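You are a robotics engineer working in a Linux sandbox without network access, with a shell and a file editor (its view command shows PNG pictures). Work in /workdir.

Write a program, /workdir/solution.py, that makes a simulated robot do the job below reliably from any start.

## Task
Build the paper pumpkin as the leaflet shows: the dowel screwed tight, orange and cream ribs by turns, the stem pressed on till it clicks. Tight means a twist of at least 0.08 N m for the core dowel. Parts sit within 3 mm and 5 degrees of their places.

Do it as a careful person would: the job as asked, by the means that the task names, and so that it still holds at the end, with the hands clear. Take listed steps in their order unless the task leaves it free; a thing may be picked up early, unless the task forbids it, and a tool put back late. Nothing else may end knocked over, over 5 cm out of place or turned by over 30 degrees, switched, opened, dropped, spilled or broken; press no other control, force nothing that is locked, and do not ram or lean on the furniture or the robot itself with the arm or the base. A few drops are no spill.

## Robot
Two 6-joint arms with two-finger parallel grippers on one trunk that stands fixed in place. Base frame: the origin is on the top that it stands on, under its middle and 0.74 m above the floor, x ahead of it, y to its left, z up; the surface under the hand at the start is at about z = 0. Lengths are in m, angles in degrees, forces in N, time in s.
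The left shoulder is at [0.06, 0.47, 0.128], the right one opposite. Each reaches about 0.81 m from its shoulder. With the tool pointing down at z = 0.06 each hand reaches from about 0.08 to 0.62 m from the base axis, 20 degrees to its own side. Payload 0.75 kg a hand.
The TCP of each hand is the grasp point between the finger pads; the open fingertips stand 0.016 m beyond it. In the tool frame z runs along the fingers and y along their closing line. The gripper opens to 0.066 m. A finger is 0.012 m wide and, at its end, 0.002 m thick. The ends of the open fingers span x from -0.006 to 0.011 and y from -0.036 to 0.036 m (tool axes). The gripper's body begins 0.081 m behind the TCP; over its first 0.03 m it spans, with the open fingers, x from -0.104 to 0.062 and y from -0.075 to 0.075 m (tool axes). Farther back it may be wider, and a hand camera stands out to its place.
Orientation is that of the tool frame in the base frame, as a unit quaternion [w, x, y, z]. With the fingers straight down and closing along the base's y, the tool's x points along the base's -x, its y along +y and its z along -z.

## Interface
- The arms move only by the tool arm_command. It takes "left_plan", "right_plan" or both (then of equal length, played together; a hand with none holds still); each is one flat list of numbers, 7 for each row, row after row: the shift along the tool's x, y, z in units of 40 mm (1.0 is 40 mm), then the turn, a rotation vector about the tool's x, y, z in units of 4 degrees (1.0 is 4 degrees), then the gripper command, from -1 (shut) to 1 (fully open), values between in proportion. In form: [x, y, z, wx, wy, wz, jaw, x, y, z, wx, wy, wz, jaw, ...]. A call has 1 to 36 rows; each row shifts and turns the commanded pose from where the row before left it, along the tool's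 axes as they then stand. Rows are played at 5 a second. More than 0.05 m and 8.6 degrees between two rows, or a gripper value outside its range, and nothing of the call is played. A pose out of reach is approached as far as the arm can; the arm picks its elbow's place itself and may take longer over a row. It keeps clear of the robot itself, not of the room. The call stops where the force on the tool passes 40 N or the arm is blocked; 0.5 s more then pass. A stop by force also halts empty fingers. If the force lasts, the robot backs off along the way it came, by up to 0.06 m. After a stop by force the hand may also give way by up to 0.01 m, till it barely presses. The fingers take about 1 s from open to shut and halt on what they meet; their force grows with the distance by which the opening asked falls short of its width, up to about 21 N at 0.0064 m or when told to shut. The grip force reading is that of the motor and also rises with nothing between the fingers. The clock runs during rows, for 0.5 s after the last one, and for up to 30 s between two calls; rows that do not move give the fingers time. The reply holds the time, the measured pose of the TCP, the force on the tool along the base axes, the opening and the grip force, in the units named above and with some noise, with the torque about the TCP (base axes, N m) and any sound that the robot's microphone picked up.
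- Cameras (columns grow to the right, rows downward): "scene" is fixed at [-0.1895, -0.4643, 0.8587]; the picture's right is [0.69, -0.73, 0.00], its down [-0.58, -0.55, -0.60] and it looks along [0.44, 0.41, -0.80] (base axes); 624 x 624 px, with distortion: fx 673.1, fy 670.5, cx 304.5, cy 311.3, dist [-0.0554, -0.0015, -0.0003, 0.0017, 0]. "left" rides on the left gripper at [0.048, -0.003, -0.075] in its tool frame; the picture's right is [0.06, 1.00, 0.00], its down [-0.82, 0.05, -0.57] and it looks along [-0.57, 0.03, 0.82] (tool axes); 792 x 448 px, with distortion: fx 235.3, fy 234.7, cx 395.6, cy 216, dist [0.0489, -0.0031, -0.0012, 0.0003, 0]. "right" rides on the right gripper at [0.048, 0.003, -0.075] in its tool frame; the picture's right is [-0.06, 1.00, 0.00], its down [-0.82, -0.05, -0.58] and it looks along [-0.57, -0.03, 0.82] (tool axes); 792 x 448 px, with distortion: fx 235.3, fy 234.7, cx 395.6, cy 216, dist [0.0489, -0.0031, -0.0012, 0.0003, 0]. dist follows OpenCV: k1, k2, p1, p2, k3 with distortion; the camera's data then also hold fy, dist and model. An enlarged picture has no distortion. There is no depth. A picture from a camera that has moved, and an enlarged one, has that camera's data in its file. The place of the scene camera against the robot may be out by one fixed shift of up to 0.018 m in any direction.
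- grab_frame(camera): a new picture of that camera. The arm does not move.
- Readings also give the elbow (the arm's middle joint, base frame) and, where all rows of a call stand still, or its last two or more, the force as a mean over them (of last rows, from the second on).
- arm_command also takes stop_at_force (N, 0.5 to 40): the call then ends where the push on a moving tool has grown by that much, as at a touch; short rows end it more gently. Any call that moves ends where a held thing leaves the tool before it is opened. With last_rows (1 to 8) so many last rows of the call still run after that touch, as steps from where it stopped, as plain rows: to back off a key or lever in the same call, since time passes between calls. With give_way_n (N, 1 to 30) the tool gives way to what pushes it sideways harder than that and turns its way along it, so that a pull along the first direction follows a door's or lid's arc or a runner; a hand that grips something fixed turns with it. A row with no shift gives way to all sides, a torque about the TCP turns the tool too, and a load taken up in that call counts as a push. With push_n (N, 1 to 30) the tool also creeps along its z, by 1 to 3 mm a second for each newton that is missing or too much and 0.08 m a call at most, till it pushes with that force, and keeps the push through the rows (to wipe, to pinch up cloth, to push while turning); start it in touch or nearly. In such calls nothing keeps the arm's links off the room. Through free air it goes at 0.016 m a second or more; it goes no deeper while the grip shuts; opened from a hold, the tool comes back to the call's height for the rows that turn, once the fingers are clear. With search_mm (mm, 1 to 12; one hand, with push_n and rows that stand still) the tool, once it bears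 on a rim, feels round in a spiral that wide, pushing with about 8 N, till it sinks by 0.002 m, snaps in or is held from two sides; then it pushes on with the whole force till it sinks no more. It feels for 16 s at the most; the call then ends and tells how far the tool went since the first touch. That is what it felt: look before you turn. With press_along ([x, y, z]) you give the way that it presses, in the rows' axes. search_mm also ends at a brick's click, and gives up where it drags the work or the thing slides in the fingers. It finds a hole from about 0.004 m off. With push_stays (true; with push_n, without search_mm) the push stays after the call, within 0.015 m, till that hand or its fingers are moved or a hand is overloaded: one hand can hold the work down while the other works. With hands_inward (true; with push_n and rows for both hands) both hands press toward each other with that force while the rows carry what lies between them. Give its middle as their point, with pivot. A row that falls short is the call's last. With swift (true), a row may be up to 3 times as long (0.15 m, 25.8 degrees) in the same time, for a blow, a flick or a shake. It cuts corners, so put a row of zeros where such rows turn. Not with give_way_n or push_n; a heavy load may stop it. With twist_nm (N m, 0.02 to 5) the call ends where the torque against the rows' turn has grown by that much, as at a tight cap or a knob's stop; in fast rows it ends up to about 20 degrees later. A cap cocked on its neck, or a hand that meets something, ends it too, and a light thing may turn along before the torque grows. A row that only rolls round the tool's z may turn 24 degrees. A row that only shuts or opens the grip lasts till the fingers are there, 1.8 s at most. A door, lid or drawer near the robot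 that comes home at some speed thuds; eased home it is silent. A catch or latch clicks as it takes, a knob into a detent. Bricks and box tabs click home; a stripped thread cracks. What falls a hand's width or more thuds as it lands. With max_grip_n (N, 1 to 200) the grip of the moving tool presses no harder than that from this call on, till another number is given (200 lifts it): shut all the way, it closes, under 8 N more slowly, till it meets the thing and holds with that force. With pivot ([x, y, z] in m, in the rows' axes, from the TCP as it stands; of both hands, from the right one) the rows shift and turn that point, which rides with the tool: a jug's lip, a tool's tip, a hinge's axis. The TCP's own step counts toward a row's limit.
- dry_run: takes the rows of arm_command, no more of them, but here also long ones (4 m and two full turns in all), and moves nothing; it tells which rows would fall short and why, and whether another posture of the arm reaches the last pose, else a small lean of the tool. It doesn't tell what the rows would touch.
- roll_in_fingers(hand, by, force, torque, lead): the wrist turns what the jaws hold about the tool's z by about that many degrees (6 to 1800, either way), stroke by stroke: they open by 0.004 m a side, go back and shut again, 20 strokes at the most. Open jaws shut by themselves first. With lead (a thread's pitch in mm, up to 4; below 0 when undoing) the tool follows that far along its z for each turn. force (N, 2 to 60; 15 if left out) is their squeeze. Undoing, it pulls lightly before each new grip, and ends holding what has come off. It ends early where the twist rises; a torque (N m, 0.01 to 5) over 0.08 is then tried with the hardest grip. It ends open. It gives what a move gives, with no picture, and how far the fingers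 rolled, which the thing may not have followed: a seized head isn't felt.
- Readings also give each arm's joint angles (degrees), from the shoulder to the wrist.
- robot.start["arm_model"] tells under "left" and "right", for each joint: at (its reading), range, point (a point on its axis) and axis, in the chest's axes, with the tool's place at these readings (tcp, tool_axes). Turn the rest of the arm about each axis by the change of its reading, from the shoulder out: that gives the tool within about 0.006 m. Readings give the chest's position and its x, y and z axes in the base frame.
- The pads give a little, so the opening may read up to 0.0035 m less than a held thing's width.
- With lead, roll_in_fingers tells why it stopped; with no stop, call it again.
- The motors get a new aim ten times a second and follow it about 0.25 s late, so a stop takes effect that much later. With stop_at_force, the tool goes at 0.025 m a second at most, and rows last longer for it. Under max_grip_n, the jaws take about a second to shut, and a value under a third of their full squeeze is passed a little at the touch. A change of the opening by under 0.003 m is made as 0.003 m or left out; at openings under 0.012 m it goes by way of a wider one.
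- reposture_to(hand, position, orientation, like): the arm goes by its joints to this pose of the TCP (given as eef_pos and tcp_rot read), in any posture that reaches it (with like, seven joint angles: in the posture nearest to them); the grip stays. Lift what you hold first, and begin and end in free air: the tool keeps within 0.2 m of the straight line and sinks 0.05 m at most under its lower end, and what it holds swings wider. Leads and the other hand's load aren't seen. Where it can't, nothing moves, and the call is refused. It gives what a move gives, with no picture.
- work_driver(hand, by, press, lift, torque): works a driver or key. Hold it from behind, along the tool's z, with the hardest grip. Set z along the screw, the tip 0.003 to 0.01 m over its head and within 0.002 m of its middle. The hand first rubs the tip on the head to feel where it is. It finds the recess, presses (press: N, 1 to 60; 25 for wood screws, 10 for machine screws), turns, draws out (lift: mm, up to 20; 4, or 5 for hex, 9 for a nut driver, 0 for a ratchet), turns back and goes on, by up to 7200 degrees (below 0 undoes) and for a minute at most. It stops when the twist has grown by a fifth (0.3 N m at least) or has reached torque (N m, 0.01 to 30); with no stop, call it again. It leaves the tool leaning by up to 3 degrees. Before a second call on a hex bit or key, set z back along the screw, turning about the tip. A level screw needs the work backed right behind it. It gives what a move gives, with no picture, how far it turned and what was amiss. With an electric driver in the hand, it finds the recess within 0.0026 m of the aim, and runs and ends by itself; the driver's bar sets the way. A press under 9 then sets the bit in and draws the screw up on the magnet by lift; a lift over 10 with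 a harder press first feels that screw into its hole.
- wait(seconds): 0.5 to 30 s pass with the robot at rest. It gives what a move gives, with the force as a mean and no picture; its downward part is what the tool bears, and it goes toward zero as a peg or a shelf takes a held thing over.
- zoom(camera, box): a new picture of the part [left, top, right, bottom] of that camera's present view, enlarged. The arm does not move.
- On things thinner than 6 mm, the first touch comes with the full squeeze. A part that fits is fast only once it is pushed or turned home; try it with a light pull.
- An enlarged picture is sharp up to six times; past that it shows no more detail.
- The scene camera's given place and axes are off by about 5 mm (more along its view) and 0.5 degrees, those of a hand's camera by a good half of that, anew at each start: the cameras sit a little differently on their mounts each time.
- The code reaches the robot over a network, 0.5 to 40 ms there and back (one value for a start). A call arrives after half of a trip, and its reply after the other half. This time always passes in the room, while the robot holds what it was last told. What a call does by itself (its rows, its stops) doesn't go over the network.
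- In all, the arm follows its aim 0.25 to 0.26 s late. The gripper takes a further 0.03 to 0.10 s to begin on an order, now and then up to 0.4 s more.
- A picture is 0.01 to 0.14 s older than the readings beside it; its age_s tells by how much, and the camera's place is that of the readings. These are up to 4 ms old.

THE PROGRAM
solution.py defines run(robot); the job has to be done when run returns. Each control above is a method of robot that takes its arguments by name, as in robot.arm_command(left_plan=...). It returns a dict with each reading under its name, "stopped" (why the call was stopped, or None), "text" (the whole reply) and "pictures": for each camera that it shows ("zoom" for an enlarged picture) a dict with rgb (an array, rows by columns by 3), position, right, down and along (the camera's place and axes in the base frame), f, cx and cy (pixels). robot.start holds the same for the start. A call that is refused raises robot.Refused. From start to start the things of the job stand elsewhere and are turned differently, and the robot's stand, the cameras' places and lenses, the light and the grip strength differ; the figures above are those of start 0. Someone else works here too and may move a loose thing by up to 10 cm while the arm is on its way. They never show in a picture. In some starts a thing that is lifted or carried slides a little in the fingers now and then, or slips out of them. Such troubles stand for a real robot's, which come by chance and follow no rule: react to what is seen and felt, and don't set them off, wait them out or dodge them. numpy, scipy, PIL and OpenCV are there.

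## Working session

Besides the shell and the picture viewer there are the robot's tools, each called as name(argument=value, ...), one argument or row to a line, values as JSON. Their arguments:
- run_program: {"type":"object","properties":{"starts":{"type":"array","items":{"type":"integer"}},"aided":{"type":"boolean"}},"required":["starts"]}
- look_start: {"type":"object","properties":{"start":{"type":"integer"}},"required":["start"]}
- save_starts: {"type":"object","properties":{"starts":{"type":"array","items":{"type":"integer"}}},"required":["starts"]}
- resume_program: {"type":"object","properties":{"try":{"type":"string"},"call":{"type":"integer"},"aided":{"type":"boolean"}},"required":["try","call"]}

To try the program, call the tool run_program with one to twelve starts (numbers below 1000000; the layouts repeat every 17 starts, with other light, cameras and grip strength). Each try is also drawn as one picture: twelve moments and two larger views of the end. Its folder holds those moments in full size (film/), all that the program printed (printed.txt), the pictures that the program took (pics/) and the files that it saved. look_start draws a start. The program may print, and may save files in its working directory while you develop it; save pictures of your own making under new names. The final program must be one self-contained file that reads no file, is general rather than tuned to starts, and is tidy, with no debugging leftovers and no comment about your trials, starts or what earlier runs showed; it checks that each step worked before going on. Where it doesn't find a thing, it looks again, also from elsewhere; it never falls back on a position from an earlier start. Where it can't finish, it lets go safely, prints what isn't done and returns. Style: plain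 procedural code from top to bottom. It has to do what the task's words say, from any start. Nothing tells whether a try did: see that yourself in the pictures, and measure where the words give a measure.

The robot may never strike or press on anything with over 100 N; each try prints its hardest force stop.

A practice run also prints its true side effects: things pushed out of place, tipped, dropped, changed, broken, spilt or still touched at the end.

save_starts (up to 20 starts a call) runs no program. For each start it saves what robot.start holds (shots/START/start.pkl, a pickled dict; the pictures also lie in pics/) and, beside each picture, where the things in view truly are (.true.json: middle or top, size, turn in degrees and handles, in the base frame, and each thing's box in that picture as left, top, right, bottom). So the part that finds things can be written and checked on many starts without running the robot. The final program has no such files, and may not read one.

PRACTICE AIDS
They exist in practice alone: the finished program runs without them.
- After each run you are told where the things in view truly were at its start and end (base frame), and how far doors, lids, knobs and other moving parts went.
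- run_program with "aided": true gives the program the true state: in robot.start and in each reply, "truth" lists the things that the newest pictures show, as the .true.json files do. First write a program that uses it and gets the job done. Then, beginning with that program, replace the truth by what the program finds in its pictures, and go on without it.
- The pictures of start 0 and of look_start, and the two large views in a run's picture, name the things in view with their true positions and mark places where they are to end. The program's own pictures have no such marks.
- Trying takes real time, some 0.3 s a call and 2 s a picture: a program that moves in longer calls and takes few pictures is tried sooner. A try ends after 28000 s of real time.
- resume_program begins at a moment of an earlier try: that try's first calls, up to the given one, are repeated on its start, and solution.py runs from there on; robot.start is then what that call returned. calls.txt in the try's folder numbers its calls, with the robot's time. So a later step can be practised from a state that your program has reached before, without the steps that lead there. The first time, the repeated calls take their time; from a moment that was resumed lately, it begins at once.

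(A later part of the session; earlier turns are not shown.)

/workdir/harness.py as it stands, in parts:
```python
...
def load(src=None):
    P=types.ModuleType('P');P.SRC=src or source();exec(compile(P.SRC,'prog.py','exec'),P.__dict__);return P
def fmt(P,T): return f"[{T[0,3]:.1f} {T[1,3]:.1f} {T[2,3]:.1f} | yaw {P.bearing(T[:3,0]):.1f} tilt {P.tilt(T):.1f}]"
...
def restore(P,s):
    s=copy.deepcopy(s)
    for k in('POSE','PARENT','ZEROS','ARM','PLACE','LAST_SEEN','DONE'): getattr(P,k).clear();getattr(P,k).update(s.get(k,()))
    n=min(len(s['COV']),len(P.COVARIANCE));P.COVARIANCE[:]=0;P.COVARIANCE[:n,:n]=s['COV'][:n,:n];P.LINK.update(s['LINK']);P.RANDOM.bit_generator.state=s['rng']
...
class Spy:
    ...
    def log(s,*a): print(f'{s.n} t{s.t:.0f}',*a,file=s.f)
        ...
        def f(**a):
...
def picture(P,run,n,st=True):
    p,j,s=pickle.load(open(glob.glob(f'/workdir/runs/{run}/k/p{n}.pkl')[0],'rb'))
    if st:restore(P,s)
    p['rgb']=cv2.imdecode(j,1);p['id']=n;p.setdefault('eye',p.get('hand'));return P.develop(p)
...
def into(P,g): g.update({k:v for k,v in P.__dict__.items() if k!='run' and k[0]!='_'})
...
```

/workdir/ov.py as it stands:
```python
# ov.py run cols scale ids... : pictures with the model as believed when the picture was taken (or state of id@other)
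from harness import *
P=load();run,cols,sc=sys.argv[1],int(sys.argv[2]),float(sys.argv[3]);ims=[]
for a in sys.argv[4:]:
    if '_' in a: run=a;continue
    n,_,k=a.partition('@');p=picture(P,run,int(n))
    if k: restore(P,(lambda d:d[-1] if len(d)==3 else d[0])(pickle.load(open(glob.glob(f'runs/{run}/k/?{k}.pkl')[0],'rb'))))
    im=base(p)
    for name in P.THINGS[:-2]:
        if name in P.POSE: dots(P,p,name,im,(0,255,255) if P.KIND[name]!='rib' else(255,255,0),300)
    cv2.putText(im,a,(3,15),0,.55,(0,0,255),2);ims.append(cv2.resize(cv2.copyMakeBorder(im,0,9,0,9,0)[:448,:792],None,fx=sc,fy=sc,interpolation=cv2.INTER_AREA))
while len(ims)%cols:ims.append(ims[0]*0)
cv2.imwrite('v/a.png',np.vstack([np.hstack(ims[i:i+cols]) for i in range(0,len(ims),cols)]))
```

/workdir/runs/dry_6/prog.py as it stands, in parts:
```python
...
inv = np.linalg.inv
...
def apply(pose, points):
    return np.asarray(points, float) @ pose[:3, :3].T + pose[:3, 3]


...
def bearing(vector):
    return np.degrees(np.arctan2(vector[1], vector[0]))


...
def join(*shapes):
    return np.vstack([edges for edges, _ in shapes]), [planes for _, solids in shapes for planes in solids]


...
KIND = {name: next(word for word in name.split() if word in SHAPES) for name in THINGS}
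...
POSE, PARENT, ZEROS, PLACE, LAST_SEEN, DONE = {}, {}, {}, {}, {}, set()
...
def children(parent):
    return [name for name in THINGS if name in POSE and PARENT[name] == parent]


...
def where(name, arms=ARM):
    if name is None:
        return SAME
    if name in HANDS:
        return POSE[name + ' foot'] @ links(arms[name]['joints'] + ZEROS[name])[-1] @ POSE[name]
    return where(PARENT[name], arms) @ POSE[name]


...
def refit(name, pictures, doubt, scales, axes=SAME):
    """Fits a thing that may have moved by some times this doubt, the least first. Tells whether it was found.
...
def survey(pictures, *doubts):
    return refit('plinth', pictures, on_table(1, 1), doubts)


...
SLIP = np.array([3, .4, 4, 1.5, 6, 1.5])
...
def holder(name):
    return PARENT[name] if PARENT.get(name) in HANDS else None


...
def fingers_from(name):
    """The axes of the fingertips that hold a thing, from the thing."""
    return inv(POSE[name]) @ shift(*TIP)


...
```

View /workdir/runs/042_start11/film.png

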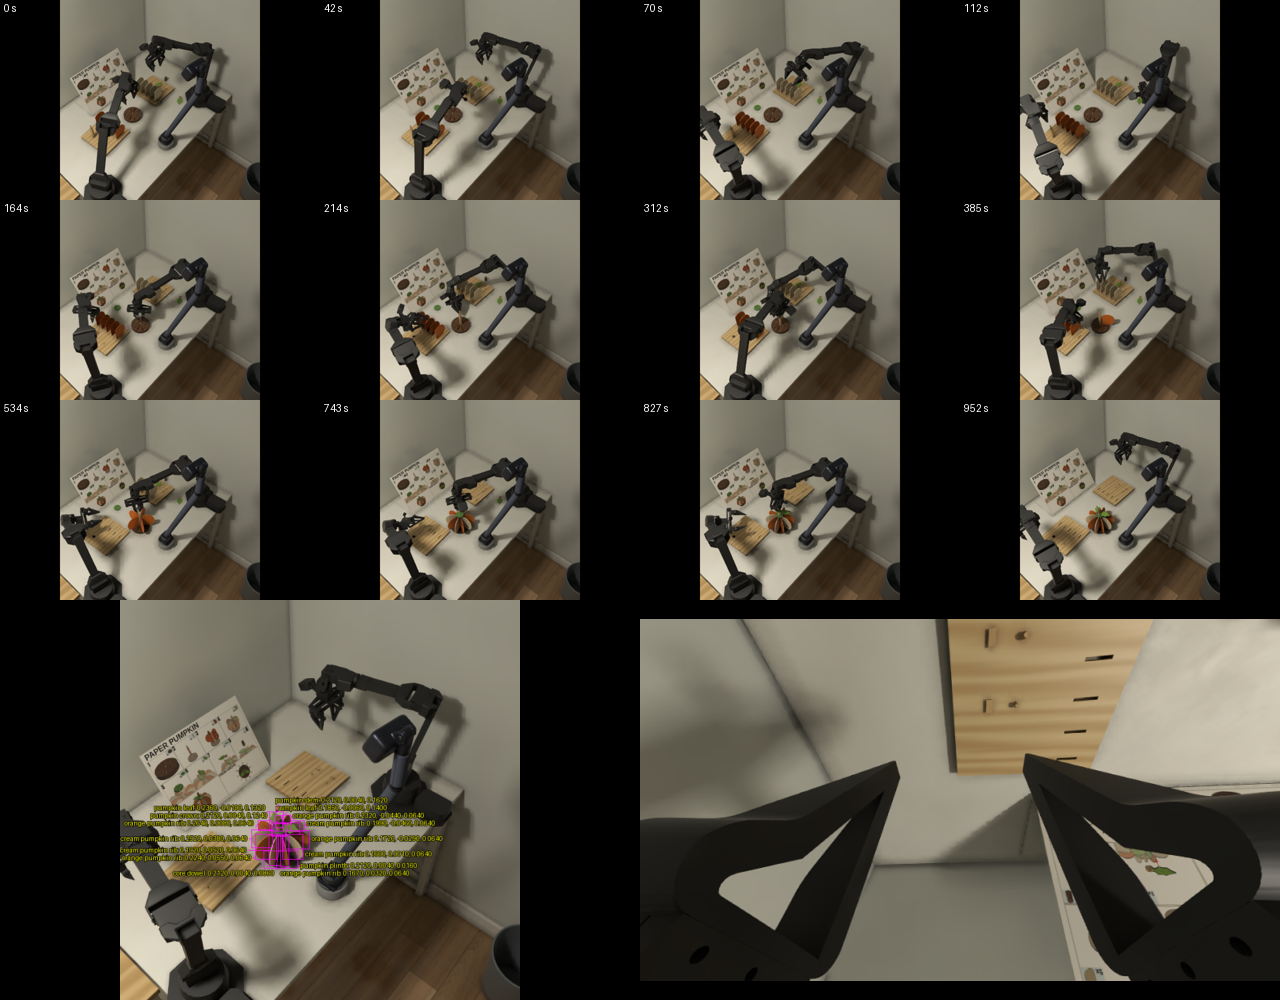

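```bash
cd /workdir && python3 lg.py 042_start6 120 310 | grep -v "^   \|hover\|stroke\|torque" | cut -c1-100; for s in 6 29 31 8; do grep "RESULT leaf" runs/042_start$s/log.txt | tr -s ' ' | sed -E 's/.*RESULT leaf (.) .* ([^ ]+) ?\]/\1:\2/' | tr '\n' ' '; echo; done;  grep FINAL runs/042_start8/log.txt | tr -s ' ' | sed -E 's/([0-9]\.[0-9])[0-9]/\1/g' | head -2
```

```text
== 042_start6
120 MARK held dowel
129 in [-1.9 -0.3 17.1] [1.2 0.3 8.6] 12.2
135 in [0.4 -0.4 16.3] [4.2 1.2 8.7] 14.2
141 in [0.3 -2.1 15.5] [2.9 -0.5 9.2] 10.2
150 in [1.2 -1.6 14.9] [0.6 0.5 5.1] -1.2
153 seat [-0.0 0.0 0.3] [-0.0 0.1 0.3] [1.9 -8 15.4]
155 MARK in dowel
157 RESULT dowel True [-0.1 -0.1 0.2 0.1 -0.0 0.3]
158 hold [50 47 66 42 88 80] 47.0
195 stop at 57.9 [20 3 -16] [1.3 -2.5 2.9]
205 stop at 4.0 [20 10 -12] [1.3 -3.8 1.6]
214 rebase left [0.0 1.6 -1.4 -0.1 0.4 -0.1] True
216 rebase right [-0.0 0.7 -0.1 0.2 -0.2 -0.3] True
217 MARK done dowel
217 plan orange rib 1 left [46.7 -0 94 0 180 0] [-58 3 109 -3 68 28]
222 miss [-0.4 0.1 2.6]
223 taken orange rib 1 1.9 [0.1 -0.7 -3.9 -0.6 -0.5 -0.3]
224 MARK held orange rib 1
233 in [0.4 -0.3 20.3] [-0.4 2.2 14.2] 17.5
239 in [0.0 -0.5 18.4] [0.3 1.6 15.7] 4.7
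240 in [0.0 -0.5 18.4] [0.4 2.5 15.3] 18.0
246 in [-0.6 -1.0 19.6] [-1.4 0.7 14.7] 14.7
255 in [1.7 0.8 20.0] [0.9 2.0 14.2] 13.2
261 in [-1.0 0.1 18.8] [-0.8 2.4 14.5] 15.1
267 in [0.6 -0.1 16.8] [0.4 2.5 14.3] 13.1
276 in [0.3 -2.8 19.3] [-0.0 1.0 14.6] 14.6
282 in [2.5 -1.5 20.0] [3.1 1.7 14.6] 16.3
288 in [-1.6 -2.6 17.6] [-1.9 0.9 14.7] 15.3
289 TROUBLE orange rib 1 the orange rib 1 does not go in
289 MARK trouble
302 in [2.0 1.1 18.7] [0.1 0.1 8.7] 2.4
305 seat [-0.3 -0.3 0.8] [0.0 -0 0.6] [1.8 -1.3 9.8]
307 MARK in orange rib 1
309 RESULT orange rib 1 True [-0.2 -0.0 0.7 -0.0 -0.1 0.2]
309 MARK done orange rib 1
309 plan orange rib 2 left [46.7 -0 94 0 180 0] [-53 7 103 -3 70 33]
1:1.32 2:-0.57 1:2.52 2:-0.86 1:3.05 2:-1.03 1:2.29 2:-0.15 1:2.64 2:-1.2 1:2.77 2:-1.21 
1:1.17 2:0.43 1:0.55 2:2.24 1:0.38 2:2.3 1:0.42 2:2.33 1:0.37 2:2.08 1:0.33 2:2.13 
1:-0.1 2:0.09 1:-4.38 2:-0.16 1:-1.9 2:2.13 1:-1.86 2:1.68 
1:0.6 2:2.3 1:0.55 2:2.05 1:0.32 2:1.03 
611 t949 FINAL [-0.5 0.3 -0.0 0.4 -0.0 -0.2 ] [-0.5 0.0 0.0 -0.0 -0.0 0.1] [-1.7 0.1 0.0 1.5 -0.0 -0.1] [-0.2 0.0 0.0 0.0 -0.0 0.6] [-0.0 0.2 0.0 2.2 -0.0 0.1] [ 0.3 0.0 0.0 -0.0 0. 0.1] [ 0.9 0.3 0.0 3.9 0.0 -0.4] [-0.2 0.0 0.0 0.4 -0.0 -0.2 ] [-0.6 -0.2 0.1 -1.2 -0.0 -1.4] [-0.1 0.0 0.1 -0.3 -0.0 0.1] [-0.4 -0.2 -0.6 -0.0 -0.0 0.2] [-0.6 1.3 -0.5 -0.1 0.0 0.2] [ 0.8 0.5 3.0 -0.9 2.8 1.1] [0.1 0.0 0.0 0.0 0.5 1. ]
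613 t949 FINAL [-0.5 0.0 -0.0 0.2 -0.0 0.7] [-0.8 0.0 0. 0.4 -0.0 -0.0] [-0.9 0.0 0.0 0.2 -0.0 0.1] [-2.2 0.1 0.0 1.6 -0.0 -0.0] [ 0.8 0.5 0.0 5.3 0.0 -0.5] [-0.2 0.0 0.0 0.3 -0. 0.6] [0.6 0.0 0.0 0.1 0.0 0.2] [-0.8 0.2 0.0 2.5 -0.0 -0.0] [-0.3 -0.2 0.1 -1.7 -0.0 -1.2] [ 0.4 0.0 0.1 -0.4 0. 0.5] [-0.4 -0.2 -0.6 -0.0 -0.0 0.2] [-0.6 1.2 -0.5 -0.1 0.0 0.2] [ 0.9 0.5 2.9 -0.9 2.8 1.1] [0.1 0.0 0.0 0.0 0.5 1. ]
```

```bash
cd /workdir && ls runs/042_start15/k | sed 's/.pkl//' | sort -V | tr '\n' ' ' | cut -c1-330; python3 ov.py 042_start6 2 .9 236@243 237@243 042_start15 79 81
```

```text
m47 p3 p5 p7 p9 p11 p13 p15 p17 p19 p21 p23 p26 p28 p30 p32 p34 p36 p38 p40 p42 p44 p46 p49 p51 p53 p55 p57 p59 p61 p63 p65 p67 p69 p71 p73 p75 p77 p80 p82 p84 p86 p88 p90 p92 p94 p97 p99 p101 p103 p105 p107 p109 p111 p113 p115 p117 p119 p121 p123 p125 p127 p129 p131 p133 p135 p138 p140 p142 p144 p146 p148 p150 p152 p155 p157 p1Traceback (most recent call last):
  File "/workdir/ov.py", line 6, in <module>
    n,_,k=a.partition('@');p=picture(P,run,int(n))
                             ~~~~~~~^^^^^^^^^^^^^^
  File "/workdir/harness.py", line 55, in picture
    p,j,s=pickle.load(open(glob.glob(f'/workdir/runs/{run}/k/p{n}.pkl')[0],'rb'))
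                           ~~~~~~~~~~~~~~~~~~~~~~~~~~~~~~~~~~~~~~~~~~~~^^^
IndexError: list index out of range
```

View /workdir/v/a.png

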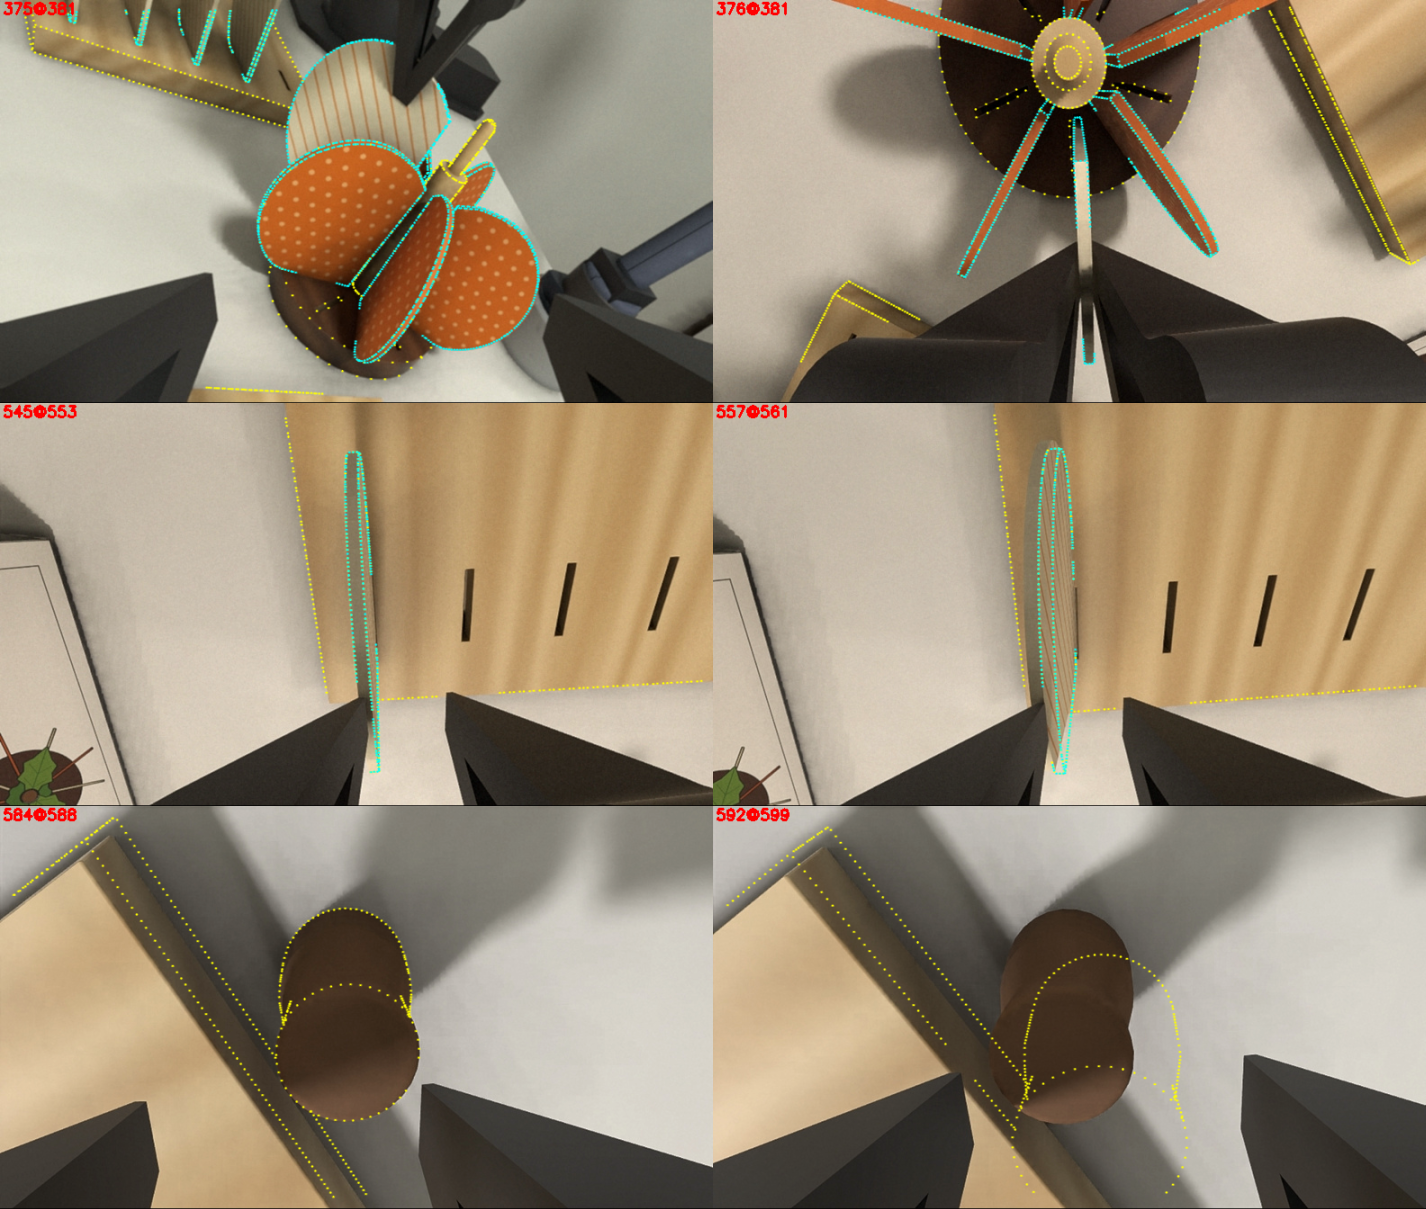

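```bash
cd /workdir && sed -i "s/^P=load();run,cols/os.system('rm -f v\/a.png');P=load();run,cols/" ov.py; python3 ov.py 042_start6 2 .9 236@243 237@243 042_start15 73 77
```

```text
(no output)
```

View /workdir/v/a.png

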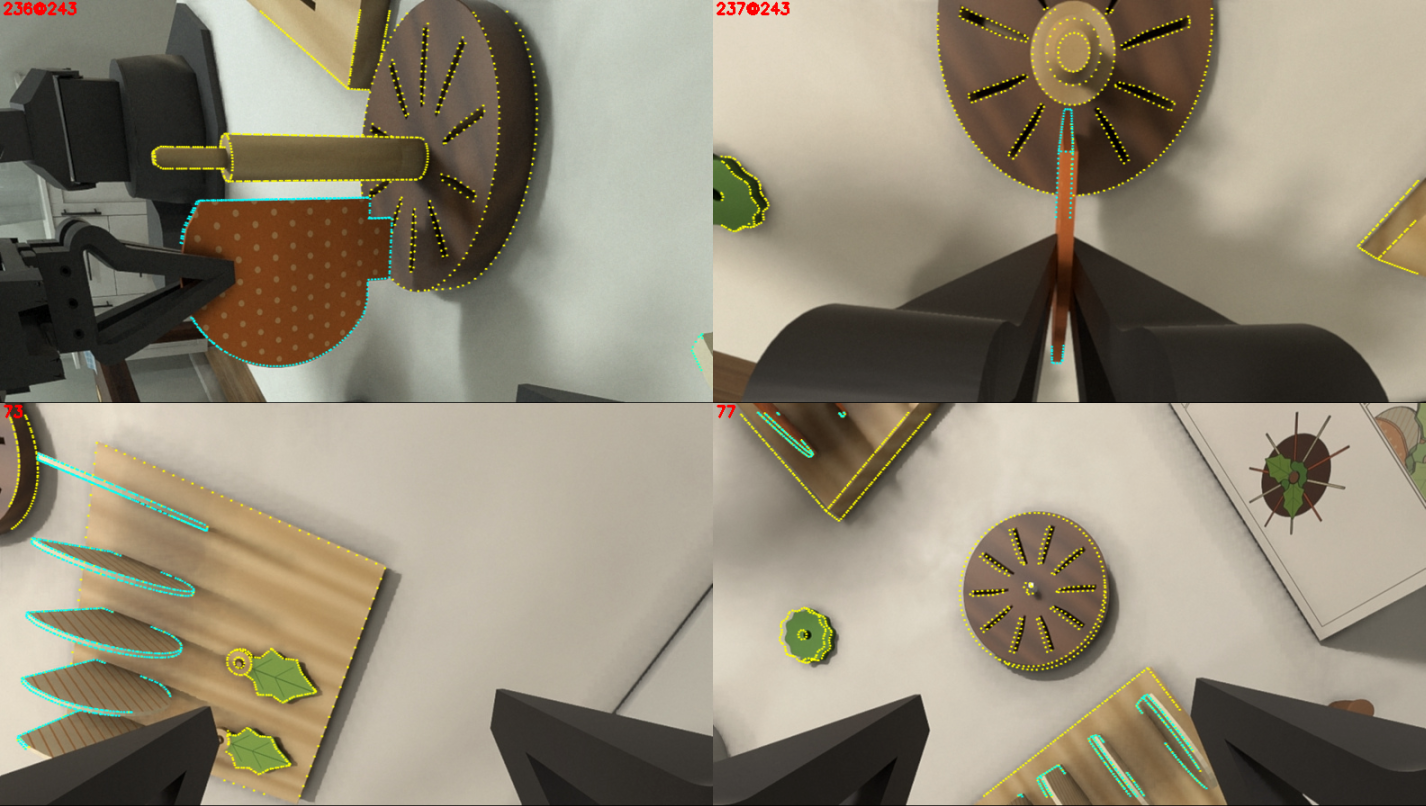

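```bash
cd /workdir && cat > an35.py <<'EOF'
from harness import *
import re
P=load();into(P,globals())
for d in sorted(glob.glob('runs/'+sys.argv[1])):
    out={'left':[],'right':[]}
    for l in open(d+'/log.txt'):
        m=re.match(r'(\d+) t\d+ seat',l)
        if not m: continue
        b=int(m[1]);restore(P,pickle.load(open(f'{d}/k/p{b}.pkl','rb'))[2]);name=(children('left')+children('right'))[0]
        if KIND[name]!='rib':continue
        h=holder(name);pre=apply(POSE[name],[37,0,-13])[1]
        pics=[picture(P,d[5:],b),picture(P,d[5:],b-1)];survey(pics,.8,6)
        slot=apply(inv(where(h))@where('plinth')@PLACE[name],[37,0,-7])[1]
        refit(name,pics,SLIP,(.4,1),fingers_from(name));T=POSE[name]
        out[h].append(f'{slot:.1f}/{pre:.1f}/{apply(T,[42,0,90])[1]:.1f}/{np.degrees(T[1,0]*np.sign(T[0,0])):.1f}')
    print(d[9:],*[h[0]+' '+' '.join(v) for h,v in out.items()],sep='\n ')
EOF
echo "slot y in tool / believed tab y before / top y / yaw"; python3 an35.py '042*'
```

```text
slot y in tool / believed tab y before / top y / yaw
start11
 l -0.7/0.7/0.3/-0.2 0.5/-0.4/-0.2/-0.0 -0.6/0.4/0.0/-0.1 -0.3/0.0/-0.1/0.2 -0.8/-0.3/-0.1/0.0
 r -0.9/0.1/0.3/0.1 0.3/0.3/-0.0/0.4 -0.4/0.0/0.1/0.1 1.4/0.2/-0.1/0.0 0.6/0.3/0.0/-0.1
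start13
 l -0.3/-0.1/0.3/-0.1 -0.2/0.2/0.2/0.3 -0.5/-0.1/-0.1/0.1 0.7/-0.3/-0.1/-0.0 -0.4/-0.3/-0.2/-0.0
 r -1.1/0.3/0.3/0.1 -0.2/0.1/0.0/0.1 1.1/0.2/-0.0/0.1 0.8/0.1/-0.1/0.4 0.2/0.1/0.0/0.1
start15
 l 
 r 
start16
 l -0.9/0.2/0.3/0.2 0.8/0.0/-0.1/-0.3 0.4/-0.1/-0.2/0.5 0.5/-0.1/-0.1/-0.0 -0.3/0.0/0.0/0.0
 r -0.2/-0.1/0.1/0.6 -0.3/0.3/0.0/0.6 0.8/-0.1/0.0/0.1 -0.0/0.3/0.0/0.5 0.1/0.1/0.1/0.3
start29
 l 0.0/1.7/0.1/-0.4 0.8/-0.1/-0.1/-0.3 -0.3/-0.0/-0.1/-0.0 0.0/-0.1/-0.1/0.2 0.2/-0.3/-0.1/0.1
 r -0.0/0.3/0.4/0.3 0.9/0.3/0.2/0.5 1.1/0.0/0.1/0.2 1.5/0.3/0.2/-0.1 0.2/0.3/0.2/0.2
start31
 l 0.2/0.1/0.2/-0.3 -0.6/0.2/0.2/-0.3 0.9/-0.0/-0.2/-0.2 0.8/-0.2/-0.2/-0.2 -0.6/-0.1/-0.1/-0.1
 r 0.2/-0.1/-0.1/0.1 -0.5/-0.2/-0.1/0.0 0.5/-0.1/-0.2/0.4 0.0/-0.1/-0.1/0.1 -0.3/-0.0/-0.1/0.2
start6
 l 0.3/-0.1/-0.4/-1.0 -1.4/-0.2/0.2/-0.1 -0.7/0.1/0.1/0.2 0.2/-0.1/-0.0/-0.2 -0.2/0.1/0.1/-0.1
 r -0.1/-0.0/0.2/-0.2 -0.3/0.3/0.1/-0.2 2.3/0.3/-0.0/-0.4 -0.0/0.2/0.0/-0.4 -0.5/0.0/0.0/-0.4
start8
 l -1.2/0.1/0.4/-0.0 -0.1/0.2/0.3/0.2 0.8/0.2/0.1/-0.4 1.3/0.1/-0.1/-0.3 -0.6/-0.1/0.0/-0.1
 r -1.2/0.4/0.4/-0.1 1.1/0.2/0.0/0.0 0.1/-0.1/0.3/-0.7 0.9/0.3/0.2/-0.2 -0.6/0.1/0.1/0.2
```

```bash
cd /workdir && cat > an32.py <<'EOF'
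from harness import *
P=load();into(P,globals())
run,name=sys.argv[1:3];a,b=map(int,sys.argv[3:5]);ref=None;last=0
for n in sorted(int(f.split('/p')[-1][:-4]) for f in glob.glob(f'runs/{run}/k/p*.pkl')):
    if a<=n<=b and n!=last+1:
        restore(P,pickle.load(open(f'runs/{run}/k/p{n}.pkl','rb'))[2])
        print(n,apply(POSE[name],[37,0,-13]).round(1),apply(POSE[name],[42,0,90]).round(1),fmt(P,POSE['plinth']),round(bearing(PLACE[name][:,0])))
    last=n
EOF
python3 an32.py 042_start6 'orange rib 1' 225 306 | tr -s ' '
```

```text
227 [ 8.9 0.4 103.2] [ 4.8 -0.8 0.1] [214.1 7.5 0.0 | yaw -13.4 tilt 0.0] -144
230 [ 9.3 1.3 103.3] [ 5. -0.2 0.3] [214.3 7.2 0.0 | yaw -13.3 tilt 0.0] -144
236 [ 9.4 1.7 103.1] [ 5. -0.3 0. ] [214.4 7.1 0.0 | yaw -13.3 tilt 0.0] -144
243 [ 9.4 2. 102. ] [ 5.3 -0.3 -1. ] [214.5 7.0 0.0 | yaw -13.3 tilt 0.0] -144
249 [ 9.5 2. 102.7] [ 5. -0.3 -0.3] [214.3 7.1 0.0 | yaw -13.3 tilt 0.0] -144
252 [ 9.6 1.2 103. ] [ 5.1 -0.3 -0. ] [214.4 7.0 0.0 | yaw -13.4 tilt 0.0] -144
258 [ 9.6 1.6 102.9] [ 5.1 -0.3 -0.1] [214.3 7.0 0.0 | yaw -13.3 tilt 0.0] -144
264 [ 9.6 1.9 102.6] [ 5.1 -0.3 -0.4] [214.3 7.3 0.0 | yaw -13.2 tilt 0.0] -144
270 [ 10.2 1.8 102.5] [ 4.9 -0.3 -0.5] [214.4 7.2 0.0 | yaw -13.2 tilt 0.0] -144
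273 [ 10.3 1.6 102.6] [ 5.1 -0.2 -0.4] [214.2 7.1 0.0 | yaw -13.3 tilt 0.0] -144
279 [ 10.3 1.8 102.4] [ 4.8 -0.2 -0.5] [214.3 7.1 0.0 | yaw -13.2 tilt 0.0] -144
285 [ 10.7 1.9 102.4] [ 4.9 -0.3 -0.5] [214.5 7.0 0.0 | yaw -13.2 tilt 0.0] -144
293 [ 11.2 1.9 102.2] [ 4.9 -0.2 -0.7] [214.4 7.1 0.0 | yaw -13.2 tilt 0.0] -144
296 [ 11.2 1.9 102.2] [ 4.9 -0.2 -0.7] [214.5 7.0 0.0 | yaw -13.3 tilt 0.0] 0
299 [ 10.8 0.1 102.8] [ 4.2 0.1 -0.2] [214.1 7.2 -0.0 | yaw -13.2 tilt 0.0] 0
304 [ 10.7 -0.1 102.9] [ 4.4 0. -0.1] [214.4 7.0 -0.0 | yaw -13.2 tilt 0.0] 0
```

```bash
cd /workdir && python3 - <<'EOF'
import glob,re
for d in sorted(glob.glob('runs/03[5-9]*')+glob.glob('runs/04*')):
    out=[];t0=0;n=0;k=0
    try: L=open(d+'/log.txt').readlines()
    except: continue
    for l in L:
        m=re.match(r'(\d+) t(\d+) (taken (\w+)|slip \[(.*)\]|TEXT.*left the tool)',l)
        if not m: continue
        if m[4]: t0=int(m[2]);name=m[4][:2];n+=1;c0=int(m[1])
        elif m[5]:
            v=list(map(float,m[5].split()))
            if v[2]>1.2: out.append(f'{n}{name}+{int(m[1])-c0}c:{v[0]:.0f},{v[2]:.0f},{v[4]:.0f}')
        else: out.append(f'{n}{name} OUT+{int(m[2])-t0}s')
    if n: print(d[5:].replace('start',''),n,*out,end=' | ')
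EOF
```

```text
Traceback (most recent call last):
  File "<stdin>", line 13, in <module>
NameError: name 'name' is not defined
```

```bash
cd /workdir && wc -l src/*.py && cat src/a_base.py src/b_shapes.py
```

```text
  109 src/a_base.py
  108 src/b_shapes.py
  114 src/c_world.py
  266 src/d_vision.py
  258 src/e_motion.py
   87 src/f_start.py
  156 src/g_find.py
  219 src/h_handle.py
  390 src/i_job.py
  113 src/z_run.py
 1820 total
"""Builds the paper pumpkin. Lengths are in mm; angles in degrees unless they are joint angles."""
from itertools import product

import cv2
import numpy as np
from scipy.optimize import least_squares
from scipy.spatial import ConvexHull
from scipy.spatial.transform import Rotation

X, Y, Z = np.eye(3)
SAME = np.eye(4)
HANDS = {'left': 1, 'right': -1}
OTHER = {'left': 'right', 'right': 'left'}
RANDOM = np.random.default_rng(0)
norm = np.linalg.norm
inv = np.linalg.inv


class Trouble(Exception):
    """A step did not work."""


# ---------------------------------------------------------------- poses

def shift(x, y, z):
    pose = np.eye(4)
    pose[:3, 3] = x, y, z
    return pose


def turn(axis, degrees):
    pose = np.eye(4)
    pose[:3, :3] = cv2.Rodrigues(np.radians(degrees) * np.asarray(axis, float))[0]
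    return pose


def motion(twists):
    """The pose, or poses, of [shift, rotation vector]."""
    poses = np.tile(SAME, twists.shape[:-1] + (1, 1))
    poses[..., :3, :3] = Rotation.from_rotvec(twists[..., 3:]).as_matrix()
    poses[..., :3, 3] = twists[..., :3]
    return poses


def twist(pose):
    return np.r_[pose[:3, 3], Rotation.from_matrix(pose[:3, :3]).as_rotvec()]


def adjoint(pose):
    matrix = np.kron(np.eye(2), pose[:3, :3])
    matrix[:3, 3:] = np.cross(pose[:3, 3], pose[:3, :3].T).T
    return matrix


def apply(pose, points):
    return np.asarray(points, float) @ pose[:3, :3].T + pose[:3, 3]


def unit(vector):
    return vector / (norm(vector, axis=-1, keepdims=True) + 1e-12)


def bearing(vector):
    return np.degrees(np.arctan2(vector[1], vector[0]))


def tilt(pose):
    return np.degrees(np.arccos(np.clip(pose[2, 2], -1, 1)))


def wrap(degrees, period=360):
    return (degrees + period / 2) % period - period / 2


def about(point, rotation):
    return shift(*point) @ rotation @ shift(*-np.asarray(point))


# ---------------------------------------------------------------- arm geometry

AXES = (2, 1, 1, 0, 1, 0)
LOWEST = np.radians([-120, -20, 32, -85, 14, -167])
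HIGHEST = np.radians([120, 68, 150, 85, 121, 167])
UPPER_ARM, FOREARM, TOOL = np.hypot(60, 300), 300, 199.8


def links(joints):
    """The poses of the six links and of the tool, from the shoulder."""
    steps = (SAME, SAME, shift(60, 0, 300) @ turn(Y, -90), shift(FOREARM, 0, 0), SAME, SAME)
    poses = [SAME]
    for step, axis, angle in zip(steps, AXES, np.degrees(joints)):
        poses.append(poses[-1] @ step @ turn(SAME[axis, :3], angle))
    return poses[1:] + [poses[-1] @ shift(TOOL, 0, 0) @ turn(Y, 90)]


def joints_for(tool):
    """The joint angles for a tool pose given from the shoulder; out of reach, the arm is straight."""
    wrist = apply(tool, [0, 0, -TOOL])
    bend = np.arccos(np.clip((wrist @ wrist - UPPER_ARM ** 2 - FOREARM ** 2) / (2 * UPPER_ARM * FOREARM), -1, 1))
    crook = np.arctan2(60, 300)
    waist = np.arctan2(wrist[1], wrist[0])
    shoulder = (np.arctan2(norm(wrist[:2]), wrist[2]) - crook
                - np.arctan2(FOREARM * np.sin(bend), UPPER_ARM + FOREARM * np.cos(bend)))
    forearm = turn(Z, np.degrees(waist)) @ turn(Y, np.degrees(shoulder + bend + crook) - 90)
    rest = forearm.T @ tool @ turn(Y, -90)
    return np.array([waist, shoulder, bend + crook, np.arctan2(rest[1, 0], -rest[2, 0]),
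                     np.arccos(np.clip(rest[0, 0], -1, 1)), np.arctan2(rest[0, 1], rest[0, 2])])


# ---------------------------------------------------------------- shapes
# A shape is (edges, solids). A row of edges is a piece of an edge: its middle, its run,
# the normals of its two faces, and whether it is sharp. A solid is the planes of a convex body.

def edge(start, end, normal_a, normal_b, sharp=True):
    count = max(1, round(norm(end - start)))
    middles = start + (np.arange(count)[:, None] + .5) / count * (end - start)
    return np.c_[middles, np.tile([*(end - start) / count, *normal_a, *normal_b, sharp], (count, 1))]


def solid(points):
    return np.unique(ConvexHull(points).equations.round(4), axis=0)


def loft(rings, ends=(True, True)):
    """The body through a stack of outlines, each anticlockwise seen from the next."""
    rings = np.array(rings, float)
    ahead = np.roll(rings, -1, 1)
    sides = unit(np.cross((ahead - rings)[1:] + (ahead - rings)[:-1], rings[1:] - rings[:-1]))
    faces = [np.tile(-Z, (rings.shape[1], 1)), *sides, np.tile(Z, (rings.shape[1], 1))]
    drawn = [ends[0]] + [True] * (len(rings) - 2) + [ends[1]]
    rows = []
    for level, ring in enumerate(rings):
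        for i, corner in enumerate(ring):
            below, above = faces[level][i], faces[level + 1][i]
            if drawn[level]:
                rows.append(edge(corner, ahead[level, i], below, above, below @ above < .75))
            if level < len(sides):
                before = sides[level, i - 1]
                rows.append(edge(corner, rings[level + 1, i], before, above, before @ above < .75))
    return np.vstack(rows), [solid(np.vstack(rings[i:i + 2])) for i in range(len(sides))]


def prism(outline, bottom, top, ends=(True, True)):
    return loft([[(x, y, z) for x, y in outline] for z in (bottom, top)], ends)


def circle(radius, count=32):
    angles = np.arange(count) * 2 * np.pi / count
    return radius * np.c_[np.cos(angles), np.sin(angles)]


def rectangle(x0, x1, y0, y1):
    return [(x0, y0), (x1, y0), (x1, y1), (x0, y1)]


def box(x0, x1, y0, y1, z0, z1):
    return prism(rectangle(x0, x1, y0, y1), z0, z1)


def lathe(profile, ends=(True, True)):
    return loft([[(x, y, z) for x, y in circle(radius, 24)] for radius, z in profile], ends)


def mouth(outline, z, normal=Z):
    """The rim of a hole in a level face."""
    corners = np.array([(x, y, z) for x, y in outline], float)
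    return np.vstack([edge(a, b, normal, normal) for a, b in zip(corners, np.roll(corners, -1, 0))]), []


def moved(pose, shape):
    edges = shape[0].copy()
    edges[:, :12] = (edges[:, :12].reshape(-1, 3) @ pose[:3, :3].T).reshape(-1, 12)
    edges[:, :3] += pose[:3, 3]
    return edges, [planes @ inv(pose) for planes in shape[1]]


def join(*shapes):
    return np.vstack([edges for edges, _ in shapes]), [planes for _, solids in shapes for planes in solids]


PLINTH_TOP, RACK_TOP, STUD, TAB, SHOULDER, DOWEL, RING = 20, 18, 12, 13.3, 100.3, 132.3, 8
RIB_BODY = [(62.4, 0), (69.4, 2), (74.6, 6.1), (79.5, 11.2), (83.4, 16.7), (86.1, 21.4), (89.2, 28.9),
            (91.3, 37), (92.1, 45.1), (92, 51.6), (91.2, 58.1), (89.3, 65.8), (86.4, 73.1), (83.2, 78.8),
            (79.5, 84.1), (74.1, 89.6), (68.9, 93.6), (63.3, 96.7), (57.2, 99.2), (51.3, 100.3), (44.6, 100.6),
            (38, 99.6), (31, 97.7), (24.6, 95.6), (13.7, 87.7), (13.7, 0)]
RIB_TAB = [(23, 0), (23, -TAB), (52, -TAB), (52, 0)]
TAB_MIDDLE = np.array([37.5, 0, -TAB / 2])
SLOT_MOUTH = mouth([(22.3, -1.85), (52.6, -1.85), (52.6, 1.85), (33, 1.85), (22.3, 0)], PLINTH_TOP)
BLADE = [(66.5, .7), (50.5, 10.7), (43.3, 19.1), (32.9, 16.1), (21.6, 20.1), (15.2, 9.9), (6.8, 7.4)]
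BLADE = [(x, -y) for x, y in BLADE[::-1]] + BLADE
STEM = [(10, 0), (10, 11), (8.5, 24), (9.2, 33.7)]
SHAPES = {
    'plinth': join(prism(circle(62, 60), 0, PLINTH_TOP), lathe([(2.9, PLINTH_TOP), (2.9, PLINTH_TOP + STUD)]),
                   *[moved(turn(Z, 36 * i), SLOT_MOUTH) for i in range(10)]),
    'rack': box(-110, 110, -110, 110, 0, RACK_TOP),
    'rib': moved(turn(X, 90), (prism(RIB_BODY + RIB_TAB, -1.5, 1.5)[0],
                               prism(RIB_BODY, -1.5, 1.5)[1] + prism(RIB_TAB, -1.5, 1.5)[1])),
    'dowel': join(lathe([(9, 0), (9, SHOULDER)]), lathe([(4, SHOULDER), (4, DOWEL - 3), (2.2, DOWEL)], (False, True))),
    'crown': (join(prism(circle(23.5 + 1.5 * np.cos(np.arange(60)[:, None] * np.pi / 3), 60), 0, RING),
                   mouth(circle(4.35), RING), mouth(circle(4.35), 0, -Z))[0], prism(circle(22.5, 20), 0, RING)[1]),
    'leaf': join(lathe([(10, 0), (10, RING)]), prism(BLADE, 5, 7), mouth(circle(4.3), RING), mouth(circle(4.3), 0, -Z)),
    'stem': join(lathe(STEM), mouth(circle(4.5), 0, -Z)),
    'leaflet': moved(turn(Y, 12), box(0, 150, -300, 200, -20, 350)),
    'pole': join(prism(circle(25, 8), 0, 700), prism(circle(58, 8), 0, 70)),
}
FINGER = join(loft([[(x, y, z) for x, y in outline] for outline, z in (
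                  (rectangle(-23, 22, 4.7, 19), -39.5), (rectangle(-1, 10.5, 0, 2), 16))]),
              loft([[(x, y, z) for x, y in outline] for outline, z in (
                  (rectangle(-28, 25, 6, 28), -81), (rectangle(-30, 31, 6, 23), -55),
                  (rectangle(-27, 29, 5, 21), -47), (rectangle(-23, 22, 4.7, 19), -39.5))]))
PALM = join(box(-27, 27, -75, 75, -112, -81), box(-30, 30, -26, 26, -225, -112), box(-110, -27, -24, 24, -142, -95))
TIP = np.array([4.7, 0, 16])
LENS = box(34, 64, -11, 11, -96, -68)
FOREARM_SHAPE = box(-20, FOREARM + 20, -40, 40, -28, 28)
FOOT = join(prism(circle(112, 12), -128, -115), prism(circle(85, 12), -115, -85), prism(circle(122, 16), -85, 30))
```

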